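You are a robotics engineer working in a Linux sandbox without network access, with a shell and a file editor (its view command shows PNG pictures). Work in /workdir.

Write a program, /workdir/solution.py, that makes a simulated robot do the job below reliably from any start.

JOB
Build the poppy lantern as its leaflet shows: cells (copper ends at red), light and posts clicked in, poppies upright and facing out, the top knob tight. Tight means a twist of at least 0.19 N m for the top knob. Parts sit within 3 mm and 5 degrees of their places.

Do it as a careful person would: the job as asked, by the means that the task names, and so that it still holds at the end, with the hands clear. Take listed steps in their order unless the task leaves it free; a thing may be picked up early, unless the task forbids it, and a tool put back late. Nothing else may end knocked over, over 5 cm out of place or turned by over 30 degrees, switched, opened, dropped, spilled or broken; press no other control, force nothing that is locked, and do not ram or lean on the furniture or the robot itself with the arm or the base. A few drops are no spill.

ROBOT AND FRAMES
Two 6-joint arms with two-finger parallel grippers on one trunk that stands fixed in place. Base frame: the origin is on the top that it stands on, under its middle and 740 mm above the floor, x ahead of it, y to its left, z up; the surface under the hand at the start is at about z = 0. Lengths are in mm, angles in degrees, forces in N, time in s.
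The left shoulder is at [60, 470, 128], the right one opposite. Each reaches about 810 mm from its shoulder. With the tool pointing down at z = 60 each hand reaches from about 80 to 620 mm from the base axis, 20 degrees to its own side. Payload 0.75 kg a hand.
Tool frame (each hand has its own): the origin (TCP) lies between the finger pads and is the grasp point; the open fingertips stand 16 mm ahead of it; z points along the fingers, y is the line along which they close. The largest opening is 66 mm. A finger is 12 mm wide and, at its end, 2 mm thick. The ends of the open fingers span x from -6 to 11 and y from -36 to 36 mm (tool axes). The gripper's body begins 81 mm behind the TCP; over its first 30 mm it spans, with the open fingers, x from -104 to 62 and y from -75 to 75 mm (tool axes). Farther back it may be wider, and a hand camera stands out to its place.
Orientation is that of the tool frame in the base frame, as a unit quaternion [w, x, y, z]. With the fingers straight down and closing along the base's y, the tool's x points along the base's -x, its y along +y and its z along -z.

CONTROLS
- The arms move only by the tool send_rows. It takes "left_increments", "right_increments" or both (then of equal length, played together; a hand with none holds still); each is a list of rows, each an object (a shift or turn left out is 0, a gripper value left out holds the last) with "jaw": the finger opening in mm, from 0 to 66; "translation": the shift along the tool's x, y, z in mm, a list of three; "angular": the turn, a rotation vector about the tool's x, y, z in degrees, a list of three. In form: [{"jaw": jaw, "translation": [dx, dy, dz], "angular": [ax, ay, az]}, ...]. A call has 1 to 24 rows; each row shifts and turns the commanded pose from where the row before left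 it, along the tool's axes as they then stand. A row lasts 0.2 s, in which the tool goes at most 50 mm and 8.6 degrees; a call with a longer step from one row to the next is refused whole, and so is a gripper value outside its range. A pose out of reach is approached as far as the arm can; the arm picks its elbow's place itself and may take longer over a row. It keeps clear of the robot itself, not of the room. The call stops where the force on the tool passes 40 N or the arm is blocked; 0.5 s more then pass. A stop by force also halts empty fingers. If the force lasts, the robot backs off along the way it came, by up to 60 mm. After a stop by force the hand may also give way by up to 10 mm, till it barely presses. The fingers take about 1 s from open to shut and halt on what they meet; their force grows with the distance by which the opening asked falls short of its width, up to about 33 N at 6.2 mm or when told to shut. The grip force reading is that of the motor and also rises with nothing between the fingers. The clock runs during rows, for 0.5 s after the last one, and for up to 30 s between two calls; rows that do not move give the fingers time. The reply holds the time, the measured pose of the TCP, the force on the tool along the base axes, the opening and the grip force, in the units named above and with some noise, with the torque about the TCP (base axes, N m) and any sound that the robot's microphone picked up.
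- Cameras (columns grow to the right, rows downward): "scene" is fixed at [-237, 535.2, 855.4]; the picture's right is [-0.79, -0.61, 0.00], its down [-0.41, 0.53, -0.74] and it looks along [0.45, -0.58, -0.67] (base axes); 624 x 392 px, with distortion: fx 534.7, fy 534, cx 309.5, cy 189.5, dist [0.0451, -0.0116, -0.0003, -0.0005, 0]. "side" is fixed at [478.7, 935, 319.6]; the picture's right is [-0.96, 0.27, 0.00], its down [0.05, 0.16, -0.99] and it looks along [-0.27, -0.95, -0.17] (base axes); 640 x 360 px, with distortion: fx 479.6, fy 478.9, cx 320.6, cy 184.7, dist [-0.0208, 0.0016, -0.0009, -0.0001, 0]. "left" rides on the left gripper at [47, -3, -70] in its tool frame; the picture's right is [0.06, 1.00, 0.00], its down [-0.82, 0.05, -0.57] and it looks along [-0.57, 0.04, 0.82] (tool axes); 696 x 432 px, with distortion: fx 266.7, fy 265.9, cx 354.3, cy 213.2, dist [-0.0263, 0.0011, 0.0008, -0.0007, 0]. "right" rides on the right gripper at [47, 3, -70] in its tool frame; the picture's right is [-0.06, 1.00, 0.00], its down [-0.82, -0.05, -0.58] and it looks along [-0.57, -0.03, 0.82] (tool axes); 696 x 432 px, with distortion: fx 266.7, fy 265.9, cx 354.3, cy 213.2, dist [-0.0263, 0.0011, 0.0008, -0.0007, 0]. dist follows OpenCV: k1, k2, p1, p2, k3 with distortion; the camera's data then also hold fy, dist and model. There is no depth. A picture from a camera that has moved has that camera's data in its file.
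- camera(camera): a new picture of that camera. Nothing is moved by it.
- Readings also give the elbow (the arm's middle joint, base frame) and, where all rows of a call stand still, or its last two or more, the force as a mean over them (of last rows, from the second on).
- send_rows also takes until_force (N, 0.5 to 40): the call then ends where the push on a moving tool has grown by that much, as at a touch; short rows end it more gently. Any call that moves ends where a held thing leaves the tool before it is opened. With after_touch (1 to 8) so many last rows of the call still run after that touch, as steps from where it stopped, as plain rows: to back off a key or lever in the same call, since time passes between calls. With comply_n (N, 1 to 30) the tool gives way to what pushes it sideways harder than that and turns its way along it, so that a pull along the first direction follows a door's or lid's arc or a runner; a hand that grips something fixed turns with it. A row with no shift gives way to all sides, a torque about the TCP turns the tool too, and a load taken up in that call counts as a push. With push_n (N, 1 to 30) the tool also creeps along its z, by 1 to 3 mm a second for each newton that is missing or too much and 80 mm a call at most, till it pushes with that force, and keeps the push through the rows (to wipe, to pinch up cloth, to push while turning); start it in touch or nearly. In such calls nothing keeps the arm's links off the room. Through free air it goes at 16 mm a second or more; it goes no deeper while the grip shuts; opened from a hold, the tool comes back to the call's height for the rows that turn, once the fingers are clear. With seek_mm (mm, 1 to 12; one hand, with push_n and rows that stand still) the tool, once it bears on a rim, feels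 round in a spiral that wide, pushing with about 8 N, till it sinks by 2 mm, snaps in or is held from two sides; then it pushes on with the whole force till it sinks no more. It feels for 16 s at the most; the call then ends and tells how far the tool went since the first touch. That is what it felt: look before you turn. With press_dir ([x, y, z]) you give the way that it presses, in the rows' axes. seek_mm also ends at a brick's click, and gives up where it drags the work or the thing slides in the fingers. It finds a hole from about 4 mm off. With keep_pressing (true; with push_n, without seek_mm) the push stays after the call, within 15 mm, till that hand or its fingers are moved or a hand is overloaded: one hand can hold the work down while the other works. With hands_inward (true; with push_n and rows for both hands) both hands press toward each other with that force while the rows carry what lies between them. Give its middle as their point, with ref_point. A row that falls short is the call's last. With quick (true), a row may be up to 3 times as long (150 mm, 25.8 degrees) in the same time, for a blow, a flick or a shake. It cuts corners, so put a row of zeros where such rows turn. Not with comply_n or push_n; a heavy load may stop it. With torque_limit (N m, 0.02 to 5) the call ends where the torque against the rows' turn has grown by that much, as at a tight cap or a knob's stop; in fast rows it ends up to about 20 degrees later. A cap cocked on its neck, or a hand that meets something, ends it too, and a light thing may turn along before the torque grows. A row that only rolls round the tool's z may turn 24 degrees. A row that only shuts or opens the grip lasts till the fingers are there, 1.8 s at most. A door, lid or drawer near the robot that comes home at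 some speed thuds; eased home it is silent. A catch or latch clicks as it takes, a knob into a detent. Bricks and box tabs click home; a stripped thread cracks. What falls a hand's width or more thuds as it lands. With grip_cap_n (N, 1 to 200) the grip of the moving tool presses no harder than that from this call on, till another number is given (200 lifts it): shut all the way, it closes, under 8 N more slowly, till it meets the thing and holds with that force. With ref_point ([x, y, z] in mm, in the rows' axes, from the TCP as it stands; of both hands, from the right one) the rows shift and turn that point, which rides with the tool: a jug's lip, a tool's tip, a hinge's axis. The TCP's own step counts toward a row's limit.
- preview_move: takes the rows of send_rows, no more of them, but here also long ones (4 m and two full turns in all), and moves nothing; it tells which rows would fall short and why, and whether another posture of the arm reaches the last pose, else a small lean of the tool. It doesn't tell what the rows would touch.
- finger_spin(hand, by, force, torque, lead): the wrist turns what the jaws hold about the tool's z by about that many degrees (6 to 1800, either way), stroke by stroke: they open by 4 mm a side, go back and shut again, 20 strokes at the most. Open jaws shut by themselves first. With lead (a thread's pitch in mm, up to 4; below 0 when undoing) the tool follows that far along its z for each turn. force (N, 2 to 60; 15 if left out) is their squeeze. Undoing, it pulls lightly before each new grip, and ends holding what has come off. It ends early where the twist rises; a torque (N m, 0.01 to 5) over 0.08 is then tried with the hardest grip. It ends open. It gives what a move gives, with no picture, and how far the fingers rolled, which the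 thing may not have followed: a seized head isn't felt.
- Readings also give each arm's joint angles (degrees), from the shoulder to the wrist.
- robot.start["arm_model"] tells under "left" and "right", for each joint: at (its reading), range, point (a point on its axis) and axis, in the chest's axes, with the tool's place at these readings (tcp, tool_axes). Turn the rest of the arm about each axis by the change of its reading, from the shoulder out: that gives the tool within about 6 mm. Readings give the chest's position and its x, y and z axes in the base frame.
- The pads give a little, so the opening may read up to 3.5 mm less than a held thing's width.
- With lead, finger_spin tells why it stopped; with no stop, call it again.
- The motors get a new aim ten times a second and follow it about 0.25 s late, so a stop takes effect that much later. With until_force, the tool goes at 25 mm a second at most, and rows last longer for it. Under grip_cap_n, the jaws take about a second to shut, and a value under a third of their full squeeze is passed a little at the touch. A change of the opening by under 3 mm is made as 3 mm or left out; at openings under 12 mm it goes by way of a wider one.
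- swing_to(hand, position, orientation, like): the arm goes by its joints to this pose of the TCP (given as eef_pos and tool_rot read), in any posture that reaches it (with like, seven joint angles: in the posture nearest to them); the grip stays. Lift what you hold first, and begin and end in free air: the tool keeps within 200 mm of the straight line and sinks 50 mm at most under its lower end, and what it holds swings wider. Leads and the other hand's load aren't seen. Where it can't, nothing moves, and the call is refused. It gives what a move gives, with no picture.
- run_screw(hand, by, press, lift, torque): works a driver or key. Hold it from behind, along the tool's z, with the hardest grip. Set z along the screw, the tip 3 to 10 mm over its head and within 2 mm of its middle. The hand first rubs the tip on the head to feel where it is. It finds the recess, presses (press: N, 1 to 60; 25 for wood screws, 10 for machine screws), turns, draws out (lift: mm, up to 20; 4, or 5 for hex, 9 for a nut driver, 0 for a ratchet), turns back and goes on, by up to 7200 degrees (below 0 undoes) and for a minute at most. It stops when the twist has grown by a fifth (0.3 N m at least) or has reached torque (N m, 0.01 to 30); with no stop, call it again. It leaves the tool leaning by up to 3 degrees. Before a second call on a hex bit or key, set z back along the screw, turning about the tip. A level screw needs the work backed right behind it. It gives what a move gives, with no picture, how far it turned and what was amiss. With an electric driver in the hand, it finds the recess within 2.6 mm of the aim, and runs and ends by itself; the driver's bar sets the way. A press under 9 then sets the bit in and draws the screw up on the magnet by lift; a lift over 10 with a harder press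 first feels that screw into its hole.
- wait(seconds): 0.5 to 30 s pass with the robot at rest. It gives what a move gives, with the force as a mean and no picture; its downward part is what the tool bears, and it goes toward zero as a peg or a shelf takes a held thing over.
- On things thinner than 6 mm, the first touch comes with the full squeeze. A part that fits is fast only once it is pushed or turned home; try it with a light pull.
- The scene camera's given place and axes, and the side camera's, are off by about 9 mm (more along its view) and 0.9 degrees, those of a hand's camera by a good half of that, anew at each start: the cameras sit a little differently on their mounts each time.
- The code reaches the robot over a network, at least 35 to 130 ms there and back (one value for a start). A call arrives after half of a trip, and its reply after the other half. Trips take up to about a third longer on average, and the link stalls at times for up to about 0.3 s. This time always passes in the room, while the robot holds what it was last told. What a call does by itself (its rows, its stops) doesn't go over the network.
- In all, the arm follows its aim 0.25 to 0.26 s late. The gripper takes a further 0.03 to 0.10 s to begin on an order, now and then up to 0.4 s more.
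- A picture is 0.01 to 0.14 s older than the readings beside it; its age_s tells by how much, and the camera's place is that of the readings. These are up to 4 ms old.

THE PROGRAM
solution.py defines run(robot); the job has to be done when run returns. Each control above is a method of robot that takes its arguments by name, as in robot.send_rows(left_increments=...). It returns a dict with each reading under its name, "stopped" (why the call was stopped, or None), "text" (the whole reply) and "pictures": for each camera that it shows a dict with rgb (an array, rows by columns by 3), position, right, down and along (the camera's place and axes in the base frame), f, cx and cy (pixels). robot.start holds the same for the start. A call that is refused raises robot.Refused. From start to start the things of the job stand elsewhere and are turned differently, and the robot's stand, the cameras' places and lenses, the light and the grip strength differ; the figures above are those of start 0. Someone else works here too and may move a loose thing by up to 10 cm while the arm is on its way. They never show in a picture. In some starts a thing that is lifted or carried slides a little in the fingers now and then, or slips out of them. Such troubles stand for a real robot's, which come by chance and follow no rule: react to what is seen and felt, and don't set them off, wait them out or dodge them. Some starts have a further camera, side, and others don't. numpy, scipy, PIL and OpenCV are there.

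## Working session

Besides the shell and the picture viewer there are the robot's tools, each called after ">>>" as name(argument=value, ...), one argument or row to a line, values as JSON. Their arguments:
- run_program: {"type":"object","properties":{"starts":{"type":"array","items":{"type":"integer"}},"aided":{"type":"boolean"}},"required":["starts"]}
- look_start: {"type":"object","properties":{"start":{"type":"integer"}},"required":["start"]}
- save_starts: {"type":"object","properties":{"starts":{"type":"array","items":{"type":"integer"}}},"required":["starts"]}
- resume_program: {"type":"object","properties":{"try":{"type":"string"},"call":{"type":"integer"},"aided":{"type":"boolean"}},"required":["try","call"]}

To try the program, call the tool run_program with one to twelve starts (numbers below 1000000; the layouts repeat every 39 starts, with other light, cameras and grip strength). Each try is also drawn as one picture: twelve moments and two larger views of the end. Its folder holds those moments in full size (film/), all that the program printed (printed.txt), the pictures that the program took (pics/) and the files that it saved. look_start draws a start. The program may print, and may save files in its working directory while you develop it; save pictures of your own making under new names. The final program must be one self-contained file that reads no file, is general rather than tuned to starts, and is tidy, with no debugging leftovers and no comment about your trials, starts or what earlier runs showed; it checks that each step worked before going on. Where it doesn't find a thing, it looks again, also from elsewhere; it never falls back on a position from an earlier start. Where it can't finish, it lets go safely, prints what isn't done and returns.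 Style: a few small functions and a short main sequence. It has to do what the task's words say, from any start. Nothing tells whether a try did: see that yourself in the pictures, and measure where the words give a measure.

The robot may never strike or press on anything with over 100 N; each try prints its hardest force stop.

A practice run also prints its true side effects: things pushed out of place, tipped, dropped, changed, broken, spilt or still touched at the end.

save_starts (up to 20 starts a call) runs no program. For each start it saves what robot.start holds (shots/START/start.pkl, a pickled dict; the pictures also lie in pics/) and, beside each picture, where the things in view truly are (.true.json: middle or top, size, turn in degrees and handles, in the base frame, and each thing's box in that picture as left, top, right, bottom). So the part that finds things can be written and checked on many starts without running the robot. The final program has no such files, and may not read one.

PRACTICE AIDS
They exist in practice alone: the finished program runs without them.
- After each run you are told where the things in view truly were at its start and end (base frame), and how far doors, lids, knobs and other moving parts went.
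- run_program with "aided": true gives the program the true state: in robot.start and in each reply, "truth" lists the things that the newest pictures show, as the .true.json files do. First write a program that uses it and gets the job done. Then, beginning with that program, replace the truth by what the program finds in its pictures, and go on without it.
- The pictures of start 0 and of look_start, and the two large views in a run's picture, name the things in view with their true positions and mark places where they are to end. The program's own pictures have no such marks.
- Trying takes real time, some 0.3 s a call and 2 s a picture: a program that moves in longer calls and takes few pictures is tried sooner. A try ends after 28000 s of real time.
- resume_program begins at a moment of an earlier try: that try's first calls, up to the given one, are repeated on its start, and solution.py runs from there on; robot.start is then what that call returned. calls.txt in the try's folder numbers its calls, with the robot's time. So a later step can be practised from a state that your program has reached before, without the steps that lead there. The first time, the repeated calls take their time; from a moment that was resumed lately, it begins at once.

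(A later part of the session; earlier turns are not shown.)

```bash
cd /workdir && cat src/d_shapes.py src/e_vision.py
```

```text
# ---------------------------------------------------------------- shapes

QUARTERS = [turn('z', angle) for angle in (0, 90, 180, 270)]


def block(x, y, z):
    return np.array(list(itertools.product(x, y, z)), float)


def ring(radius, z, sides=24):
    a = np.arange(sides) * 2 * np.pi / sides
    return np.c_[radius * np.cos(a), radius * np.sin(a), np.full(sides, z)]


def lathe(*profile, sides=24):
    return np.vstack([ring(radius, z, sides) for radius, z in profile])


def square(half, z):
    return apply(turn('z', 45), ring(half * 2 ** .5, z, 4))


def slab(half, bottom, top):
    return block((-half, half), (-half, half), (bottom, top))


def fourfold(points, x=0, y=0):
    return [apply(Q @ shift(x, y), points) for Q in QUARTERS]


def hull_edges(points):
    """The planes of a convex solid, and its edges with the normals of their two faces."""
    hull = ConvexHull(points)
    normals, edges = hull.equations[:, :3], []
    for i, (corners, neighbours) in enumerate(zip(hull.simplices, hull.neighbors)):
        edges += [(*points[np.delete(corners, k)], normals[i], normals[j])
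                  for k, j in enumerate(neighbours) if j > i and normals[i] @ normals[j] < .9999]
    return np.unique(hull.equations.round(5), axis=0), edges


class Kind:
    """The shape of a thing: convex solids, lines on them (a polyline and its face's normal), and faint bumps."""

    def __init__(self, name, solids, lines=(), bumps=(), step=2.):
        self.name, self.solids, self.lines = name, solids, lines
        self.planes, edges = zip(*map(hull_edges, solids))
        edges += ([(a, b, n, n) for line, n in lines for a, b in zip(line, line[1:])],)
        rows = []
        for k, group in enumerate(edges):
            for a, b, n1, n2 in group:
                count = max(1, int(norm(b - a) / step))
                rows += [np.r_[a + (b - a) * (i + .5) / count, (b - a) / count, n1, n2, k] for i in range(count)]
        rows = np.array(rows)
        drawn = rows[:, 12] == len(solids)
        for k, planes in enumerate(self.planes):
            buried = (rows[:, :3] @ planes[:, :3].T + planes[:, 3]).max(1) < .05
            keep = drawn | ~buried | (rows[:, 12] == k)
            rows, drawn = rows[keep], drawn[keep]
        self.points, self.pieces, self.left, self.right = np.split(rows[:, :12], 4, 1)
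        self.drawn, self.sharp = drawn, (self.left * self.right).sum(1) < .7
        self.boxes = [((s.max(0) + s.min(0)) / 2, np.ptp(s, axis=0) / 2) for s in (*solids, *bumps)]
        corners = np.vstack(solids)
        self.middle, self.half = (corners.max(0) + corners.min(0)) / 2, np.ptp(corners, axis=0) / 2
        self.bottom, radius = corners[:, 2].min(), min(self.half.min(), 8)
        fill = block(*(np.linspace(radius - h, h - radius, int(np.ceil(h / 12 + .3))) for h in self.half))
        self.balls = np.c_[fill + self.middle, np.full(len(fill), radius)]

    def hides(self, eye, points, grow=-.15):
        """Which points this shape covers for the eye."""
        hidden = np.zeros(len(points), bool)
        for planes in self.planes:
            a = planes[:, :3] @ eye + planes[:, 3] - grow
            b = points @ planes[:, :3].T + planes[:, 3] - grow
            t = a / np.where(a == b, 1e-9, a - b)
            enters = np.where(a > 0, np.where(b < 0, t, 2), 0).max(1)
            leaves = np.where((a <= 0) & (b > 0), t, 1).min(1)
            hidden |= enters < leaves
        return hidden

    def outline(self, eye):
        """The indices of the edge points that the eye sees."""
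        toward = eye - self.points
        left, right = (toward * self.left).sum(1) > 0, (toward * self.right).sum(1) > 0
        facing = (toward * self.left).sum(1) > .4 * norm(toward, axis=1)
        i = np.flatnonzero((left != right) | (left & self.sharp) | (facing & self.drawn))
        return i[~self.hides(eye, self.points[i])]


def openings(loops):
    return [(np.vstack([loop, loop[:1]]), UP) for loop in loops]


ALONG_X = turn('y', 90)
POST_SOCKETS = (-58.5, -19.5, 19.5, 58.5)
RACK_SLOTS = (-54, -18, 18, 54)

BASE = Kind('base', [slab(62, 0, 26)] + [block((x - 1.6, x + 1.6), (y - 7.7, y + 7.7), (25, 40))
                                          for x in (-27.7, 27.7) for y in (-26, 26)],
            openings(fourfold(square(5.25, 26), 46, 46) + [square(6.6, 26)]),
            [block((x - 2.5, x + 2.5), (y - 10.5, y + 10.5), (26, 35)) for x in (-20, 20) for y in (-26, 26)])
CELL = Kind('cell', [apply(ALONG_X, lathe((7, -24.5), (7, 24.3)))],
            [(apply(ALONG_X, ring(7.01, 8.4)[[k - 1, k]]), apply(ALONG_X, ring(1, 0, 48)[2 * k - 1]))
             for k in range(24)])
CHIP = np.array([(9.7, -1.8, -2.5), (9.7, 1.8, -2.5), (9.7, 1.8, 2.5), (9.7, -1.8, 2.5), (9.7, -1.8, -2.5)])
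STICK = Kind('light stick', [lathe((9, 8), (9, 58.7), (7.8, 59.8)), lathe((10.5, 0), (10.5, 12)), slab(6, -11.8, 1)],
             [(apply(turn('z', a) @ shift(z=z + .3), CHIP), turn('z', a)[:3, 0])
              for a in range(0, 360, 45) for z in (20, 30, 40, 50)])
SHAFT, FOOT = Kind('shaft', STICK.solids[:2]), Kind('foot', [slab(6, -11.8, 0)], step=1)
POST = Kind('post', fourfold(np.vstack([block((2.2, 8), (2.2, 8), (0, 90)), block((4, 8), (4, 8), (95.3,))]))
            + [slab(4, 0, 94.5), slab(4.9, -12, 1), lathe((3.55, 92), (3.55, 101.8), (2, 103.3), sides=16)])
PANE = Kind('pane', [block((-1.5, 1.5), (-41, 41), (0, 92))])
FRAME = Kind('top frame', [slab(56.1, 0, 8), lathe((10, 6), (10, 24.3)), lathe((2.8, 23), (2.8, 47.5), sides=12)],
             openings(fourfold(ring(4.3, 8, 12), 46, 46) + fourfold(square(16.7, 8), 21.5, 21.5)))
ROOF = Kind('roof', [np.vstack([slab(61, 0, 6.6), [(0, 0, 27.3)]]), lathe((14, 10), (14, 35.6))],
            openings([ring(3.7, 35.6, 12)]))
KNOB = Kind('knob', [lathe((12.2, 0), (12.2, 12), sides=8),
                     lathe((12, 11), (13.3, 17.2), (12.8, 21), (7.8, 27), (.5, 31), sides=8)])
STAND = Kind('stand', [block((-110, 19.5), (-74.7, 74.7), (0, 4.5))]
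             + [slab(8.3, 4, 19) + (0, y, 0) for y in POST_SOCKETS],
             bumps=[slab(10, 4, 19) + (-68, -45, 0)]
             + [block((x - 10.5, x + 10.5), (y - 2.5, y + 2.5), (4, 15)) for x in (-88, -48) for y in (16, 54)])
RACK = Kind('rack', [block((-67.5, 67.5), (-50, 50), (0, 5))]
            + [block((x - 5.3, x + 5.3), (-45.5, 45.5), (4, 19)) for x in RACK_SLOTS],
            openings([square(1, 19) * (2.6, 43, 1) + (x, 0, 0) for x in RACK_SLOTS]))
LEAFLET = Kind('leaflet', [block((0, 3), (-211, 211), (0, 294))], step=6)
WALL = Kind('wall', [block((-500, 900), (-80, 0), (0, 900))], step=999)


FINGERTIP = 3, 0, 10
TIP = np.vstack([block((-1.3, 9), (0, 1.7), (16,)), block((-12.5, 14.9), (2.8, 14.8), (-14,))]) + (0, OPEN / 2, 0)
TIPS = Kind('open fingertips', [TIP, TIP * (1, -1, 1)])


@functools.cache
def hand_kind(width):
    finger = np.vstack([block((-1.5, 8.8), (0, 1.7), (15,)), block((-21, 19), (4.9, 24.4), (-37,)),
                        block((-25, 27), (6, 30), (-45, -62))]) + (0, width / 2, 0)
    return Kind('hand', [finger, finger * (1, -1, 1), block((-104, 30), (-75, 75), (-200, -78))], step=50)


def assembly(parts):
    """One shape made of these (kind, pose) pairs."""
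    return Kind('assembly', [apply(T, solid) for kind, T in parts for solid in kind.solids],
                [(apply(T, line), T[:3, :3] @ normal) for kind, T in parts for line, normal in kind.lines], step=3)


class Thing:
    """A thing of some kind at the pose T, maybe in a seat, and home once it is fitted for good.

    While it is held, grip is its pose in the tool frame. front sums up how surely the pictures show it
    the right way round; tries counts the failed attempts to fit it, hops how often it was set down on the way.
    """

    def __init__(self, kind, T, seat=None):
        self.kind, self.T, self.seat, self.grip = kind, T, seat, None
        self.home, self.front, self.tries, self.hops = False, 0, 0, 0

    def orient(self, evidence):
        """Turns the thing to its look-alike pose if, with this evidence, that one is likelier."""
        self.front += evidence
        if self.front < 0:
            flip = turn('z', 45 if self.kind is STICK else 180)
            self.front, self.T = -self.front, self.T @ flip
            if self.seat:
                self.seat.place = self.seat.place @ flip
            if self.grip is not None:
                self.grip = self.grip @ flip

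    @property
    def middle(self):
        return apply(self.T, self.kind.middle)


class Seat:
    """A place on a carrier, or on the table, into which a thing slides down by depth."""

    def __init__(self, carrier, place, depth=0):
        self.carrier, self.place, self.depth = carrier, place, depth

    @property
    def T(self):
        return self.carrier.T @ self.place if self.carrier else self.place


# ---------------------------------------------------------------- pictures

LINEAR = (np.arange(256, dtype=np.float32) / 255) ** 2.2
COLOURS = 'red', 'blue', 'copper', 'yellow', 'wood', 'dark', 'pale'


def ramp(x, zero, one):
    return np.clip((x - zero) / (one - zero), 0, 1)


def sample(image, uv, way=cv2.INTER_LINEAR):
    uv = uv.astype(np.float32)
    return cv2.remap(image, uv[..., 0], uv[..., 1], way, borderMode=cv2.BORDER_REPLICATE)


class View:
    """A picture from a hand's camera."""

    def __init__(self, arm, picture):
        self.arm, self.rgb = arm, np.ascontiguousarray(picture['rgb'], np.uint8)
        self.focus = np.array([picture['f'], picture['fy']])
        self.centre, self.dist = np.array([picture['cx'], picture['cy']]), picture['dist']
        axes = Rotation.from_matrix(np.array([picture['right'], picture['down'], picture['along']]).T)
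        self.reading = inverse(arm.hand, pose(axes.as_matrix(), picture['position']) @ inv(MOUNT[arm.hand]))
        self.fingers = hand_kind(round(arm.width))
        self.load = [(arm.load.kind, arm.load.grip)] if arm.load else []
        self.place()

    def place(self):
        self.tool = forward(self.arm.hand, self.reading + self.arm.offsets)
        self.T = self.tool @ self.arm.mount

    def moved(self, tool):
        """The same camera on an open hand elsewhere, to tell what it would show."""
        view = copy.copy(self)
        view.tool, view.T, view.fingers, view.load = tool, tool @ self.arm.mount, hand_kind(OPEN), []
        return view

    @functools.lru_cache(4)
    def light(self):
        return cv2.LUT(self.rgb, LINEAR)

    def tones(self):
        return np.log(cv2.GaussianBlur(self.rgb.astype(np.float32), (0, 0), .7) + 4)

    def colours(self):
        """How much each pixel has of each of COLOURS, judged against the table's; last, where the sight is free."""
        r, g, b = np.moveaxis(self.tones() - self.arm.wood, 2, 0)
        r, b = r - g, b - g
        grey = ramp(r, -.04, -.1) * ramp(r, -.4, -.3) * ramp(b, .04, .12)
        free = np.ones(g.shape, np.float32)
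        for solid in self.fingers.solids[:2] + [apply(grip, s) for kind, grip in self.load for s in kind.solids]:
            corners = self.pixels(apply(inv(self.arm.mount), solid))[0]
            cv2.fillConvexPoly(free, cv2.convexHull(corners.round().astype(np.int32)), 0)
        colours = dict(red=ramp(r, .25, .5) * ramp(b, -.1, .05), blue=ramp(r, -.3, -.45),
                       copper=ramp(r, .06, .2) * ramp(b, -.05, -.2),
                       yellow=ramp(b + 1.5 * r, -.06, -.2) * ramp(r, .02, -.04) * ramp(g, -.2, .1),
                       wood=ramp(np.hypot(r, b), .14, .07) * ramp(g, -1.1, -.8),
                       dark=grey * ramp(g, -.1, -.35), pale=grey * ramp(g, -.3, 0))
        free = 255 * cv2.erode(free, np.ones((7, 7)))
        return np.dstack([(colours[name] * free).astype(np.uint8) for name in COLOURS] + [free.astype(np.uint8)])

    def colours_at(self, points):
        """The colours at a grid of points; all zero where they are not in the picture."""
        uv, inside = self.pixels(apply(inv(self.T), points))
        return sample(self.colours, uv) * (inside[..., None] / np.float32(255))

    def pixels(self, points):
        """The pixels of points in the camera's frame, and which of them lie in the picture."""
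        x, y = (points[..., k] / np.maximum(points[..., 2], 1) for k in (0, 1))
        k1, k2, p1, p2, _ = self.dist
        r = np.minimum(x * x + y * y, 4)
        gain = 1 + r * (k1 + r * k2)
        uv = np.stack([x * gain + 2 * p1 * x * y + p2 * (r + 2 * x * x),
                       y * gain + 2 * p2 * x * y + p1 * (r + 2 * y * y)], -1) * self.focus + self.centre
        inside = (points[..., 2] > 10) & (uv > 3).all(-1) & (uv < np.array(self.rgb.shape[1::-1]) - 4).all(-1)
        return uv, inside

    def clear(self, points, things, sought=None):
        """Which points neither these things hide, nor the hand, nor its load, unless that is what is sought."""
        free = np.ones(len(points), bool)
        hand = [] if sought is TIPS else [(self.fingers, self.tool)]
        load = [(kind, self.tool @ grip) for kind, grip in self.load if sought not in (kind, FOOT)]
        for kind, T in hand + load + [(t.kind, t.T) for t in things]:
            eye, local = apply(inv(T), self.T[:3, 3]), apply(inv(T), points)
            free &= ~kind.hides(eye, local, .8 if kind is self.fingers else -.3)
        return free

    def outline(self, kind, T, things):
        """Where a thing's edges should show: pixels, normals, weights, and their shift per twist of the thing."""
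        seen = inv(self.T) @ T
        i = kind.outline(inv(seen)[:3, 3])
        i = i[self.pixels(apply(seen, kind.points[i]))[1]]
        i = i[self.clear(apply(T, kind.points[i]), things, kind)]
        points = apply(seen, kind.points[i])
        uv = self.pixels(points)[0]
        along = self.pixels(apply(seen, kind.points[i] + .1 * kind.pieces[i]))[0] - uv
        length = norm(along, axis=1) + 1e-9
        normal = along[:, ::-1] * (1, -1) / length[:, None]
        across = np.c_[normal, -(normal * points[:, :2]).sum(1) / points[:, 2]] * self.focus[0] / points[:, 2:]
        across = across @ seen[:3, :3]
        return uv, normal, np.minimum(1, length / .3), np.c_[across, np.radians(np.cross(kind.points[i], across))]

    def worth(self, kind, T, spread, things):
        """How much the picture can tell of a thing's pose."""
        _, _, weight, moves = self.outline(kind, T, things)
        moves = moves @ motions(spread).T
        return np.linalg.slogdet(np.eye(len(spread)) + moves.T * weight @ moves / 200)[1]

    def edges(self, uv, normal, reach):
        """At which offsets along each normal the picture has edges, and how clear they are, from 0 to 1."""
        t = np.arange(-reach - 1, reach + 1.01, .5)
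        line, along = uv[:, None] + t[:, None] * normal[:, None], normal[:, None, ::-1] * (1, -1)
        profile = sum(sample(self.light(), line + k * along, cv2.INTER_CUBIC) for k in (-1, 0, 1)) / 3
        slope = norm(profile[:, 3:] - profile[:, :-3], axis=2)
        level = norm(profile[:, 4:-1] + profile[:, 1:-4], axis=2) / 2
        before, here, after = slope[:, :-2], slope[:, 1:-1], slope[:, 2:]
        peak = (here > before) & (here >= after)
        offset = t[2:-3] + .25 + .25 * peak * (before - after) / np.where(peak, before - 2 * here + after, -1)
        strength = (here / (.06 * (level + .002) ** .6)) ** 3
        return offset, peak * strength / (1 + strength)


def motions(spread):
    """A spread, given for the six parts of a twist or as a list of twists, as such a list."""
    return np.diag(spread) if np.ndim(spread) == 1 else spread


class Fit:
    """The pose at which a shape's edges best match those in some pictures.

    spread is how far the guess may be off, in its own frame; slack is how far each camera's pose may be.
    """

    def __init__(self, kind, guess, spread, views, things=(), reaches=(8, 4, 2.5), slack=.5):
        prior = np.diag(np.tile(slack * np.array([1, 1, 1, .5, .5, .5]), 1 + len(views)) ** -2.)
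        prior[:6, :6] = np.linalg.inv(motions(spread).T @ motions(spread))
        x = np.zeros(len(prior))
        self.T, self.score, self.seen, self.sure = guess, 0, 0, prior[:6, :6]
        for reach in reaches:
            parts = []
            for k, view in enumerate(views):
                own = slice(6 + 6 * k, 12 + 6 * k)
                uv, normal, weight, moves = view.outline(kind, guess @ twist(x[:6]) @ twist(x[own]), things)
                if len(uv) > 5:
                    J = np.zeros((len(uv), len(x)))
                    J[:, :6] = J[:, own] = moves
                    parts.append((J, weight, *view.edges(uv, normal, reach)))
            if not parts:
                return
            J, weight, offset, strength = map(np.concatenate, zip(*parts))
            step = np.zeros(len(x))
            for blur in np.geomspace(reach / 2, max(.5, reach / 8), 8):
                near = strength * np.exp(-.5 * ((offset - (J @ step)[:, None]) / blur) ** 2)
                found = near.sum(1) + 1e-9
                pull = weight * found / (found + .25)
                weighted = J.T * pull / (2 * blur) ** 2
                H = weighted @ J + prior
                step = np.linalg.solve(H, weighted @ ((near * offset).sum(1) / found) - prior @ x)
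            x += step
        self.T, self.score, self.seen = guess @ twist(x[:6]), pull.sum() / weight.sum(), weight.sum()
        self.sure = np.linalg.inv(np.linalg.inv(H)[:6, :6])

    @property
    def merit(self):
        """How far the share of edges found lies beyond chance."""
        return (self.score - .35) * self.seen ** .5
```

```bash
cd /workdir && cat src/f_find.py src/g_calibrate.py src/i_plan.py
```

```text
# ---------------------------------------------------------------- finding things

def span(low, high, count):
    return np.linspace(low, high, count)


def fence(half_x, half_y, z, count=5):
    points = block(span(-half_x, half_x, count), span(-half_y, half_y, count), (z,))
    return points[(np.abs(points[:, :2]) == (half_x, half_y)).any(1)]


class Look:
    """How a thing at rest shows: (colour, weight, points) about its place on the table.

    period is the turn after which it looks the same; rests are the poses it may have about that place;
    spread is how far it may be from one of them.
    """

    def __init__(self, kind, probes, period, spread, rests=(np.eye(4),)):
        self.kind, self.probes, self.period, self.spread, self.rests = kind, probes, period, spread, rests


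FLAT = 3, 3, .5, .3, .3, 4
LOOKS = {look.kind: look for look in [
    Look(BASE, [('dark', .8, block(span(-54, 54, 6), span(-54, 54, 6), (26,))), ('dark', -.8, fence(73, 73, 26)),
                ('red', .4, block((27.7,), (-29, -23, 23, 29), (36,)))], 360, FLAT),
    Look(FRAME, [('dark', 1, np.vstack([fence(47, 47, 6), ring(26, 6, 4)])), ('dark', -.6, square(23, 6)),
                 ('dark', -.6, fence(66, 66, 6))], 90, FLAT),
    Look(ROOF, [('red', 1, block(span(-54, 54, 5), span(-54, 54, 5), (6,))), ('red', -1, fence(69, 69, 6))], 90, FLAT),
    Look(KNOB, [('dark', .6, ring(7, 16, 8)), ('dark', .4, ring(2, 26, 4)), ('dark', -1, ring(22, 16, 12))], 1,
         (3, 3, .5, .3, .3, 10), [turn('z', a) for a in (0, 15, 30)]),
    Look(CELL, [('blue', .6, block(span(-20, 4, 5), (-3, 3), (10,))), ('copper', .5, block((13, 20), (-3, 3), (10,))),
                ('blue', -.6, block((-16, 0), (-14, 14), (10,)))], 360, (3, 3, 3, .01, 6, 4),
         [shift(z=7), shift(z=14)]),
    Look(STICK, [('yellow', 1.5, block(span(-18, 18, 6), (-4, 4), (16,))),
                 ('pale', .4, block(span(-24, 24, 7), (0,), (10,))),
                 ('yellow', -1, np.vstack([block((-33, 33), (0,), (16,)), block((-10, 10), (-16, 16), (16,))]))],
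         180, (3, 3, 3, 4, 5, 12), [shift(z=z) @ turn('y', lie) @ turn('z', a) @ shift(z=-35)
                                    for z in (10, 15) for lie in (-91, 91) for a in (0, 22, 45, 67)]),
    Look(POST, [('red', 1, block(span(-52, 38, 9), (-3, 3), (12,))), ('red', -1, block(span(-40, 40, 5), (-17, 17), (12,)))],
         180, (5, 3, 5, 2, 2, 2), [shift(z=7.5) @ turn('y', lie) @ shift(z=-47) for lie in (-90, 90)]),
    Look(STAND, [('pale', 1, block(span(-102, -22, 4), span(-66, 66, 5), (6,))),
                 ('pale', -1, fence(74, 84, 6) - (45, 0, 0)), ('red', .3, block((0,), POST_SOCKETS, (60,)))], 360, FLAT),
    Look(RACK, [('pale', .3, fence(64, 45, 6)), ('pale', 1, block(RACK_SLOTS, (-34, 0, 34), (95,))),
                ('wood', -1, fence(60, 42, 6)), ('pale', -.5, fence(85, 62, 6)),
                ('pale', -.7, block((-72, -36, 0, 36, 72), (-34, 34), (95,)))], 180, FLAT),
    Look(LEAFLET, [('pale', 1, block((9,), span(-204, 204, 15), (6,))), ('pale', -1, block((-8,), span(-190, 190, 9), (6,))),
                   ('pale', -.3, block((6,), (-220, 220), (6,)))], 360, (3, 5, 1, .3, 1, 2), [turn('y', 25)])]}


class Chart:
    """The colours that some pictures agree on, over a part of the table."""
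    CELL, RIM = 3, 75

    def __init__(self, views, low, high):
        self.views, self.layers = views, {}
        axes = [np.arange(a - self.CELL * self.RIM, b + self.CELL * self.RIM, self.CELL) for a, b in zip(low, high)]
        self.grid = np.dstack(np.meshgrid(*axes, 0., indexing='ij'))
        self.places = self.grid[self.RIM:-self.RIM, self.RIM:-self.RIM]

    def layer(self, colour, z):
        if z not in self.layers:
            points, total = self.grid + (0, 0, z), 0
            for view in self.views:
                near = 9e4 / ((points - view.T[:3, 3]) ** 2).sum(2, keepdims=True)
                total = total + view.colours_at(points) * np.minimum(near, 2).astype(np.float32)
            self.layers[z] = np.moveaxis(total[..., :-1] / (total[..., -1:] + .02), 2, 0).copy()
        return self.layers[z][COLOURS.index(colour)]

    def places_like(self, look, count):
        """The best matching places for a look, as (score, pose on the table)."""
        rows, columns = self.places.shape[:2]
        best, yaws = np.full((rows, columns), -9, np.float32), np.zeros((rows, columns))
        for yaw in range(0, look.period, 4):
            score = np.zeros_like(best)
            for colour, weight, points in look.probes:
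                cells = (apply(turn('z', yaw), points)[:, :2] / self.CELL).round().astype(int) + self.RIM
                score += weight / len(points) * sum(self.layer(colour, z)[i:i + rows, j:j + columns]
                                                    for (i, j), z in zip(cells, points[:, 2]))
            yaws[score > best] = yaw
            best = np.maximum(best, score)
        peaks = np.argwhere(best == ndimage.maximum_filter(best, 9))
        peaks = sorted(map(tuple, peaks), key=lambda at: -best[at])[:count]
        return [(best[at], shift(*self.places[at]) @ turn('z', yaws[at])) for at in peaks]


def table_tone(views):
    """The colour of the table in these pictures: the commonest one on it."""
    points = block(span(80, 440, 40), span(-450, 200, 60), (0,))
    tones = []
    for view in views:
        uv, inside = view.pixels(apply(inv(view.T), points))
        tones.append(sample(view.tones(), uv[None])[0, inside & view.clear(points, ())])
    tones = np.vstack(tones)
    hue = tones[:, ::2] - tones[:, 1:2]
    warm = hue[:, 0] - hue[:, 1] > .2
    return np.median(tones[warm & (norm(hue - np.median(hue[warm], 0), axis=1) < .08)], 0)


def best_views(kind, T, views, things, count=4):
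    """The pictures that show most of a shape."""
    return sorted(views, key=lambda view: -view.outline(kind, T, things)[2].sum())[:count]


def best_fit(kind, guesses, spread, views, things=(), shaken=0, **options):
    """The best fit from these guesses, each also shaken a few times by its spread."""
    rng, ways = np.random.default_rng(0), motions(spread)
    guesses = [*guesses] + [T @ twist(rng.normal(0, .6, len(ways)) @ ways) for T in guesses for _ in range(shaken)]
    return max((Fit(kind, T, spread, views, things, **options) for T in guesses),
               key=lambda fit: fit.merit)


def wide_fit(kind, guesses, spread, views, things, reach, **options):
    """The best fit from the few of many guesses that look best at a first glance."""
    rough = [Fit(kind, T, spread, views, things, (reach,), **options) for T in guesses]
    return best_fit(kind, [fit.T for fit in sorted(rough, key=lambda fit: -fit.merit)[:10]], spread, views, things,
                    shaken=1, **options)


def find(kind, chart, things, count=1, riders=()):
    """Up to count things of this kind in the chart's pictures, apart from those known; riders may stand on them."""
    look, found = LOOKS[kind], []
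    for match, place in chart.places_like(look, count + 2):
        if match > .5:
            guesses = [place @ rest for rest in look.rests]
            blockers = things + [Thing(rider, place @ T) for rider, T in riders]
            views = best_views(kind, guesses[0], chart.views, blockers)
            fit = best_fit(kind, guesses, look.spread, views, blockers, shaken=8 // len(guesses))
            found += [(match + fit.score, Thing(kind, fit.T))] * int(fit.score > .46)
            log('  find', kind.name, match, fit.score, fit.T[:3, 3]) if kind not in (LEAFLET,) else 0  #dev
    chosen = []
    for merit, thing in sorted(found, key=lambda pair: -pair[0]):
        if merit > 1.05 and all(norm(thing.middle - t.middle) > 12 for t in things + chosen if t.kind is kind):
            chosen.append(thing)
    return chosen[:count]


def tint(view, colour, points, things):
    """How much of a colour a picture shows at these points, and how many of them it shows."""
    return view.colours_at(points[None])[0, view.clear(points, things)].sum(0)[[COLOURS.index(colour), -1]]


COPPER = block((13, 17, 21), (0,), (0,))
POPPY = block((0,), span(-14, 14, 5), span(50, 70, 5))


def facing(thing, views, things):
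    """Above 0 where a cell's copper end, a pane's poppy or a flat of the stick's foot shows at +x, else below 0."""
    if thing.kind is STICK:
        flat, corner = (Fit(FOOT, thing.T @ turn('z', spin), (.3, .3, .3, .1, .1, 4), views,
                            things + [Thing(SHAFT, thing.T)], (2.5, 2), .1) for spin in (0, 45))
        return flat.merit - corner.merit
    sums = np.full((2, 2), (0, 1.))
    for view, (side, half) in itertools.product(views, enumerate(QUARTERS[::2])):
        if thing.kind is PANE:
            toward = apply(inv(thing.T @ half), view.T[:3, 3]) - POPPY.mean(0)
            sums[side] += tint(view, 'red', apply(thing.T, POPPY), things) * max(0, toward[0] / norm(toward) - .15)
        elif thing.kind is CELL:
            sums[side] += tint(view, 'copper', apply(thing.T @ half, COPPER), things)
    front, back = (sums[:, 0] + .3) / sums[:, 1]
    return front - back


def table_edge(chart):
    """The y at which the table ends on the right."""
    x, y = chart.grid[:, 0, 0], chart.grid[0, :, 1]
    wood = chart.layer('wood', 0)[(x > 200) & (x < 480)].mean(0)
    return y[np.argmin(np.cumsum(wood[y < -450] - .25))]


# ---------------------------------------------------------------- calibration

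TABLE = (-30, -620), (600, 260)
JOINT_ERROR, MOUNT_ERROR = [1.5, 1.5, 1.5, 3, 3, 3], [5, 5, 5, .5, .5, .5]


def sight_base(view, near):
    """The base as one uncalibrated picture shows it, within 15 cm of a place."""
    chart = Chart([view], near[:2] - 150, near[:2] + 150)
    (_, place), = chart.places_like(LOOKS[BASE], 1)
    return best_fit(BASE, [place, place @ QUARTERS[1]], (6, 6, 10, 3, 3, 4), [view], shaken=2,
                    reaches=(14, 8, 4, 2.5), slack=.01)


def sight_tips(views):
    """The point between the open fingertips, in the frame of the camera that took these pictures."""
    fits = [best_fit(TIPS, [view.tool], (1.5, 2, 1.5, .3, .3, .3), [view], shaken=4, slack=.01) for view in views]
    return np.median([apply(inv(view.T) @ fit.T, FINGERTIP) for view, fit in zip(views, fits)], 0)


def adjust(arms, sights, tips, base):
    """Sets the arms' joint offsets and camera mounts so that all sights agree; returns the base's pose."""
    terms = []
    for view, fit in sights:
        quarter = turn('z', 90 * round(heading((inv(base) @ fit.T)[:2, 0]) / 90))
        noise = np.linalg.inv(fit.sure) + np.diag([.2, .2, .2, .07, .07, .07]) ** 2
        terms.append((view, inv(fit.T) @ view.T, quarter, np.linalg.inv(np.linalg.cholesky(noise))))
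    spread = np.r_[40, 40, 10, np.tile(JOINT_ERROR + MOUNT_ERROR, len(arms))]

    def misfit(x):
        for arm, own in zip(arms, x[3:].reshape(-1, 12)):
            arm.offsets, arm.mount = own[:6], MOUNT[arm.hand] @ twist(own[6:])
        T = base @ shift(*x[:2]) @ turn('z', x[2])
        for view, *_ in terms:
            view.place()
        return np.concatenate([W @ untwist(seen @ inv(view.T) @ T @ Q) for view, seen, Q, W in terms]
                              + [(apply(arm.mount, tip) - FINGERTIP) / (.5, .07, .7) for arm, tip in tips]
                              + [x / spread])

    x = least_squares(misfit, np.zeros(len(spread)), loss='soft_l1', x_scale=spread, max_nfev=25).x
    log('  misfit', norm(misfit(x)[:6 * len(terms)].reshape(-1, 6), axis=1).mean(), len(terms), [apply(arm.mount, tip) for arm, tip in tips], *[arm.offsets for arm in arms])  #dev
    misfit(x)
    return base @ shift(*x[:2]) @ turn('z', x[2])


def calibrate(arms, views, base):
    """Calibrates the arms on pictures of the base; tells whether enough of them show it."""
    sights, tips = [(view, sight_base(view, base[:3, 3])) for view in views], []
    for _ in range(2):
        sights = [(view, fit) for view, fit in sights if fit.score > .58 and fit.seen > 100]
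        if any(sum(view.arm is arm for view, _ in sights) < 6 for arm in arms):
            return False
        base = adjust(arms, sights, tips, base)
        for view in views:
            view.place()
        tips = [(arm, sight_tips([view for view in views if view.arm is arm])) for arm in arms]
        sights = [(view, Fit(BASE, base, (3, 3, 3, 1, 1, 1), [view], reaches=(10, 5, 2.5), slack=.01))
                  for view in views]
    return True


# ---------------------------------------------------------------- choosing grasps

LEANS = 0, -15, 15, -30, 30, -45, 45, -60, 60
LYING = turn('y', -90)
HOVER = 55
CLICK = 22


def turns(axis, angles):
    return [turn(axis, angle) for angle in angles]


def grasps(points, frames, leans, beyond, across=3):
    """Tool poses from above, the fingertips so far beyond a point, each with a cost; the first point is best."""
    return [(shift(*point) @ frame @ turn('y', lean) @ DOWN @ shift(-across, 0, beyond - 15 - abs(lean) / 30),
             norm(np.subtract(point, points[0])) / 8) for point in points for frame in frames for lean in leans]


class Part:
    """How a kind of thing is handled.

    dip is how far the fingers go down around it; twins are the turns that leave it the same;
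    rests are its poses when it is set down on the table for a new grasp;
    press is the force with which it is felt into its seat; spin is how far it may turn about its z in the fingers.
    """

    def __init__(self, kind, width, dip, grasps, twins, rests=(), press=0, spin=0):
        self.kind, self.width, self.dip, self.grasps, self.twins, self.rests = kind, width, dip, grasps, twins, rests
        self.press, self.spin, self.opening = press, spin, max(width + 11, 17)
        self.body = hand_balls(self.opening)


def crosswise(rolls):
    return [turn('z', roll) @ inv(LYING) @ half for roll in rolls for half in QUARTERS[::2]]


EIGHTHS = turns('z', range(0, 360, 45))
PARTS = {part.kind: part for part in [
    Part(CELL, 14, 15, grasps(block((0, -6, 6, -12, 12), (0,), (0,)), QUARTERS[::2], LEANS[:7], 4.5),
         turns('x', (0, -11, 11, -22, 22, -33, 33)), [E @ shift(z=7) for E in EIGHTHS], CLICK),
    Part(STICK, 18, 19, grasps(block((0,), (0,), (42, 50, 30)), crosswise((0, -14, 14)), LEANS, 5.5),
         QUARTERS, [E @ shift(z=10) @ turn('y', -91.5) @ shift(z=-30) for E in EIGHTHS], CLICK, 8),
    Part(POST, 16, 34, grasps([(0, 0, 82)], QUARTERS[:1], LEANS, 11) + grasps([(0, 0, 66)], crosswise((0,)), LEANS, 5),
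         QUARTERS, [E @ shift(z=8) @ LYING @ shift(z=-46) for E in EIGHTHS], CLICK),
    Part(PANE, 3, 22, grasps(block((0,), (0, -12, 12), (83,)), QUARTERS[1::2], LEANS, 10), QUARTERS[:1]),
    Part(FRAME, 21, 25, grasps([(0, 0, 17)], turns('z', (0, 22, 45, 68)), LEANS[:7], 6), QUARTERS, QUARTERS[:1], 9, 2),
    Part(ROOF, 28, 16, grasps([(0, 0, 31)], turns('z', (0, 22, 45, 68)), LEANS[:7], 6), QUARTERS, QUARTERS[:1], 9, 2),
    Part(KNOB, 24, 25, grasps([(0, 0, 14.5)], [turn('z', 22.5)], LEANS, 7, 0), EIGHTHS, QUARTERS[:1])]}


def topside(thing):
    """The roll of a round thing that brings its upper side to +x, where its grasps come from."""
    return turn('z', heading(thing.T[2, :2]) if thing.kind is STICK else 0)


def strain(q, T):
    """How awkward a posture is: by the tool's lean, a stretched elbow and joints near their ends."""
    near = np.maximum(0, 15 - np.minimum(q - LOWEST, HIGHEST - q))
    return 6 * (1 + T[2, 2]) + max(0, 45 - q[2]) / 12 + near.sum() / 10 + abs(q[3]) / 90 + abs(q[5]) / 400


class Planner:
    """Finds the arm and the grasp that take a thing to a seat, if need be by way of another place."""

    def __init__(self, bench, thing):
        self.bench, self.thing, self.part = bench, thing, PARTS[thing.kind]
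        self.spaces = {arm: Space(arm, bench.besides(thing)) for arm in bench.arms}
        self.spin = topside(thing)
        self.grasps = [self.spin @ G for G, _ in self.part.grasps]
        self.extras = [extra for _, extra in self.part.grasps] + [0]
        self.holds = list(itertools.product(bench.arms, range(len(self.grasps))))

    def cost(self, arm, T, depth):
        """What it costs to come straight down to the tool pose T; infinite without reach or room."""
        way, gaps = [], []
        for z in 0, 8, self.part.dip, depth + 25, max(HOVER, depth + 30):
            way.append(arm.solve(shift(z=z) @ T))
            if way[-1] is None:
                return np.inf
        for q in way + [way[3] - RUN_UP]:
            gaps.append(self.spaces[arm].gap(q, self.part.body))
            if gaps[-1] < (2 if len(gaps) > 1 else -1):
                return np.inf
        return strain(way[0], T) + max(0, 1 - gaps[0]) + max(0, 8 - min(gaps[1:])) / 2

    def options(self, T, depth, holds):
        """For each hold (arm, grasp's index) that works with the thing at T: its cost and the best twin."""
        found = {}
        for arm, k in holds:
            cost, i = min((self.cost(arm, T @ S @ self.grasps[k], depth), i) for i, S in enumerate(self.part.twins))
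            if cost < np.inf:
                found[arm, k] = cost + self.extras[k] / 2, self.part.twins[i]
        return found

    def stations(self, drop):
        """Free places where the thing can be set down, or let go from that height: near each arm and between them."""
        kind, space = self.thing.kind, self.spaces[self.bench.arms[0]]
        seats = self.bench.empty_seats(kind, (BASE, RACK) if kind is PANE else (STAND,))
        if kind is PANE:
            return seats + [Seat(seat.carrier, seat.place @ QUARTERS[2], seat.depth) for seat in seats]
        spots, radius = block(span(130, 450, 17), span(-380, 160, 28), (drop,)), max(norm(kind.half[:2]), kind.half[2])
        room = np.array([space.clearance(np.array([[x, y, 5, radius]])) for x, y, _ in spots])
        chosen = {np.argmax(np.minimum(room, 45) - norm(spots - (x, y, 0), axis=1) / 6)
                  for x, y in ((230, -120), (330, -280), (200, 20))}
        return seats + [Seat(None, shift(*spots[k]) @ rest @ inv(self.spin), 10)
                        for k in chosen if room[k] > 8 for rest in self.part.rests]

    def detours(self, here, seats, drop):
        """The moves to a station, with what it costs to go on from there."""
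        finish, moves = {}, []
        for seat in seats:
            for h, (cost, _) in self.options(seat.T, seat.depth, self.holds).items():
                finish[h] = min(1.5 * cost, finish.get(h, np.inf))
        useful = sorted(here, key=lambda h: here[h][0])[:12] + sorted(finish, key=finish.get)[:20]
        for seat in self.stations(drop):
            there = self.options(seat.T, seat.depth, dict.fromkeys(useful))
            onward = min((there[h][0] + finish[h] for h in there if h in finish),
                         default=30 + norm(seat.T[:2, 3] - (250, -170)) / 20)
            onward += 4 + 5 * self.thing.hops
            moves += [(here[h][0] + there[h][0] + onward, h, seat, there[h][1]) for h in there if h in here]
        return moves

    def plan(self, seats):
        """The next move toward one of the seats: the arm, its grasp, where to, and the twin to put there.

        After setbacks the choice is varied; after every third failed try the thing is grasped anew.
        """
        thing, held = self.thing, self.thing.grip is not None
        if held:
            here = {(arm, len(self.grasps)): (0, np.eye(4)) for arm in self.bench.arms if arm.load is thing}
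            self.grasps.append(inv(thing.grip))
        else:
            here = self.options(thing.T, thing.seat.depth if thing.seat else 0, self.holds)
        penalty = 1000 * (thing.tries % 4 == 3)
        moves = [(here[h][0] + 1.5 * cost + penalty, h, seat, twin)
                 for seat in seats for h, (cost, twin) in self.options(seat.T, seat.depth, here).items()]
        if min((move[0] for move in moves), default=np.inf) > (14 if held else 10):
            drops = (0, 10, 20) if held and not moves else (0,)
            moves += next(filter(None, (self.detours(here, seats, drop) for drop in drops)), [])
        if not moves:
            raise Trouble(f'no grasp takes the {thing.kind.name} on')
        variety = min(5, thing.tries + max(0, thing.hops - 1) + self.bench.setbacks)
        cost, (arm, k), seat, twin = min(moves, key=lambda move: move[0] + variety * self.bench.rng.random())
        self.total = cost  #dev
        return arm, here[arm, k][1] @ self.grasps[k], seat, twin
```

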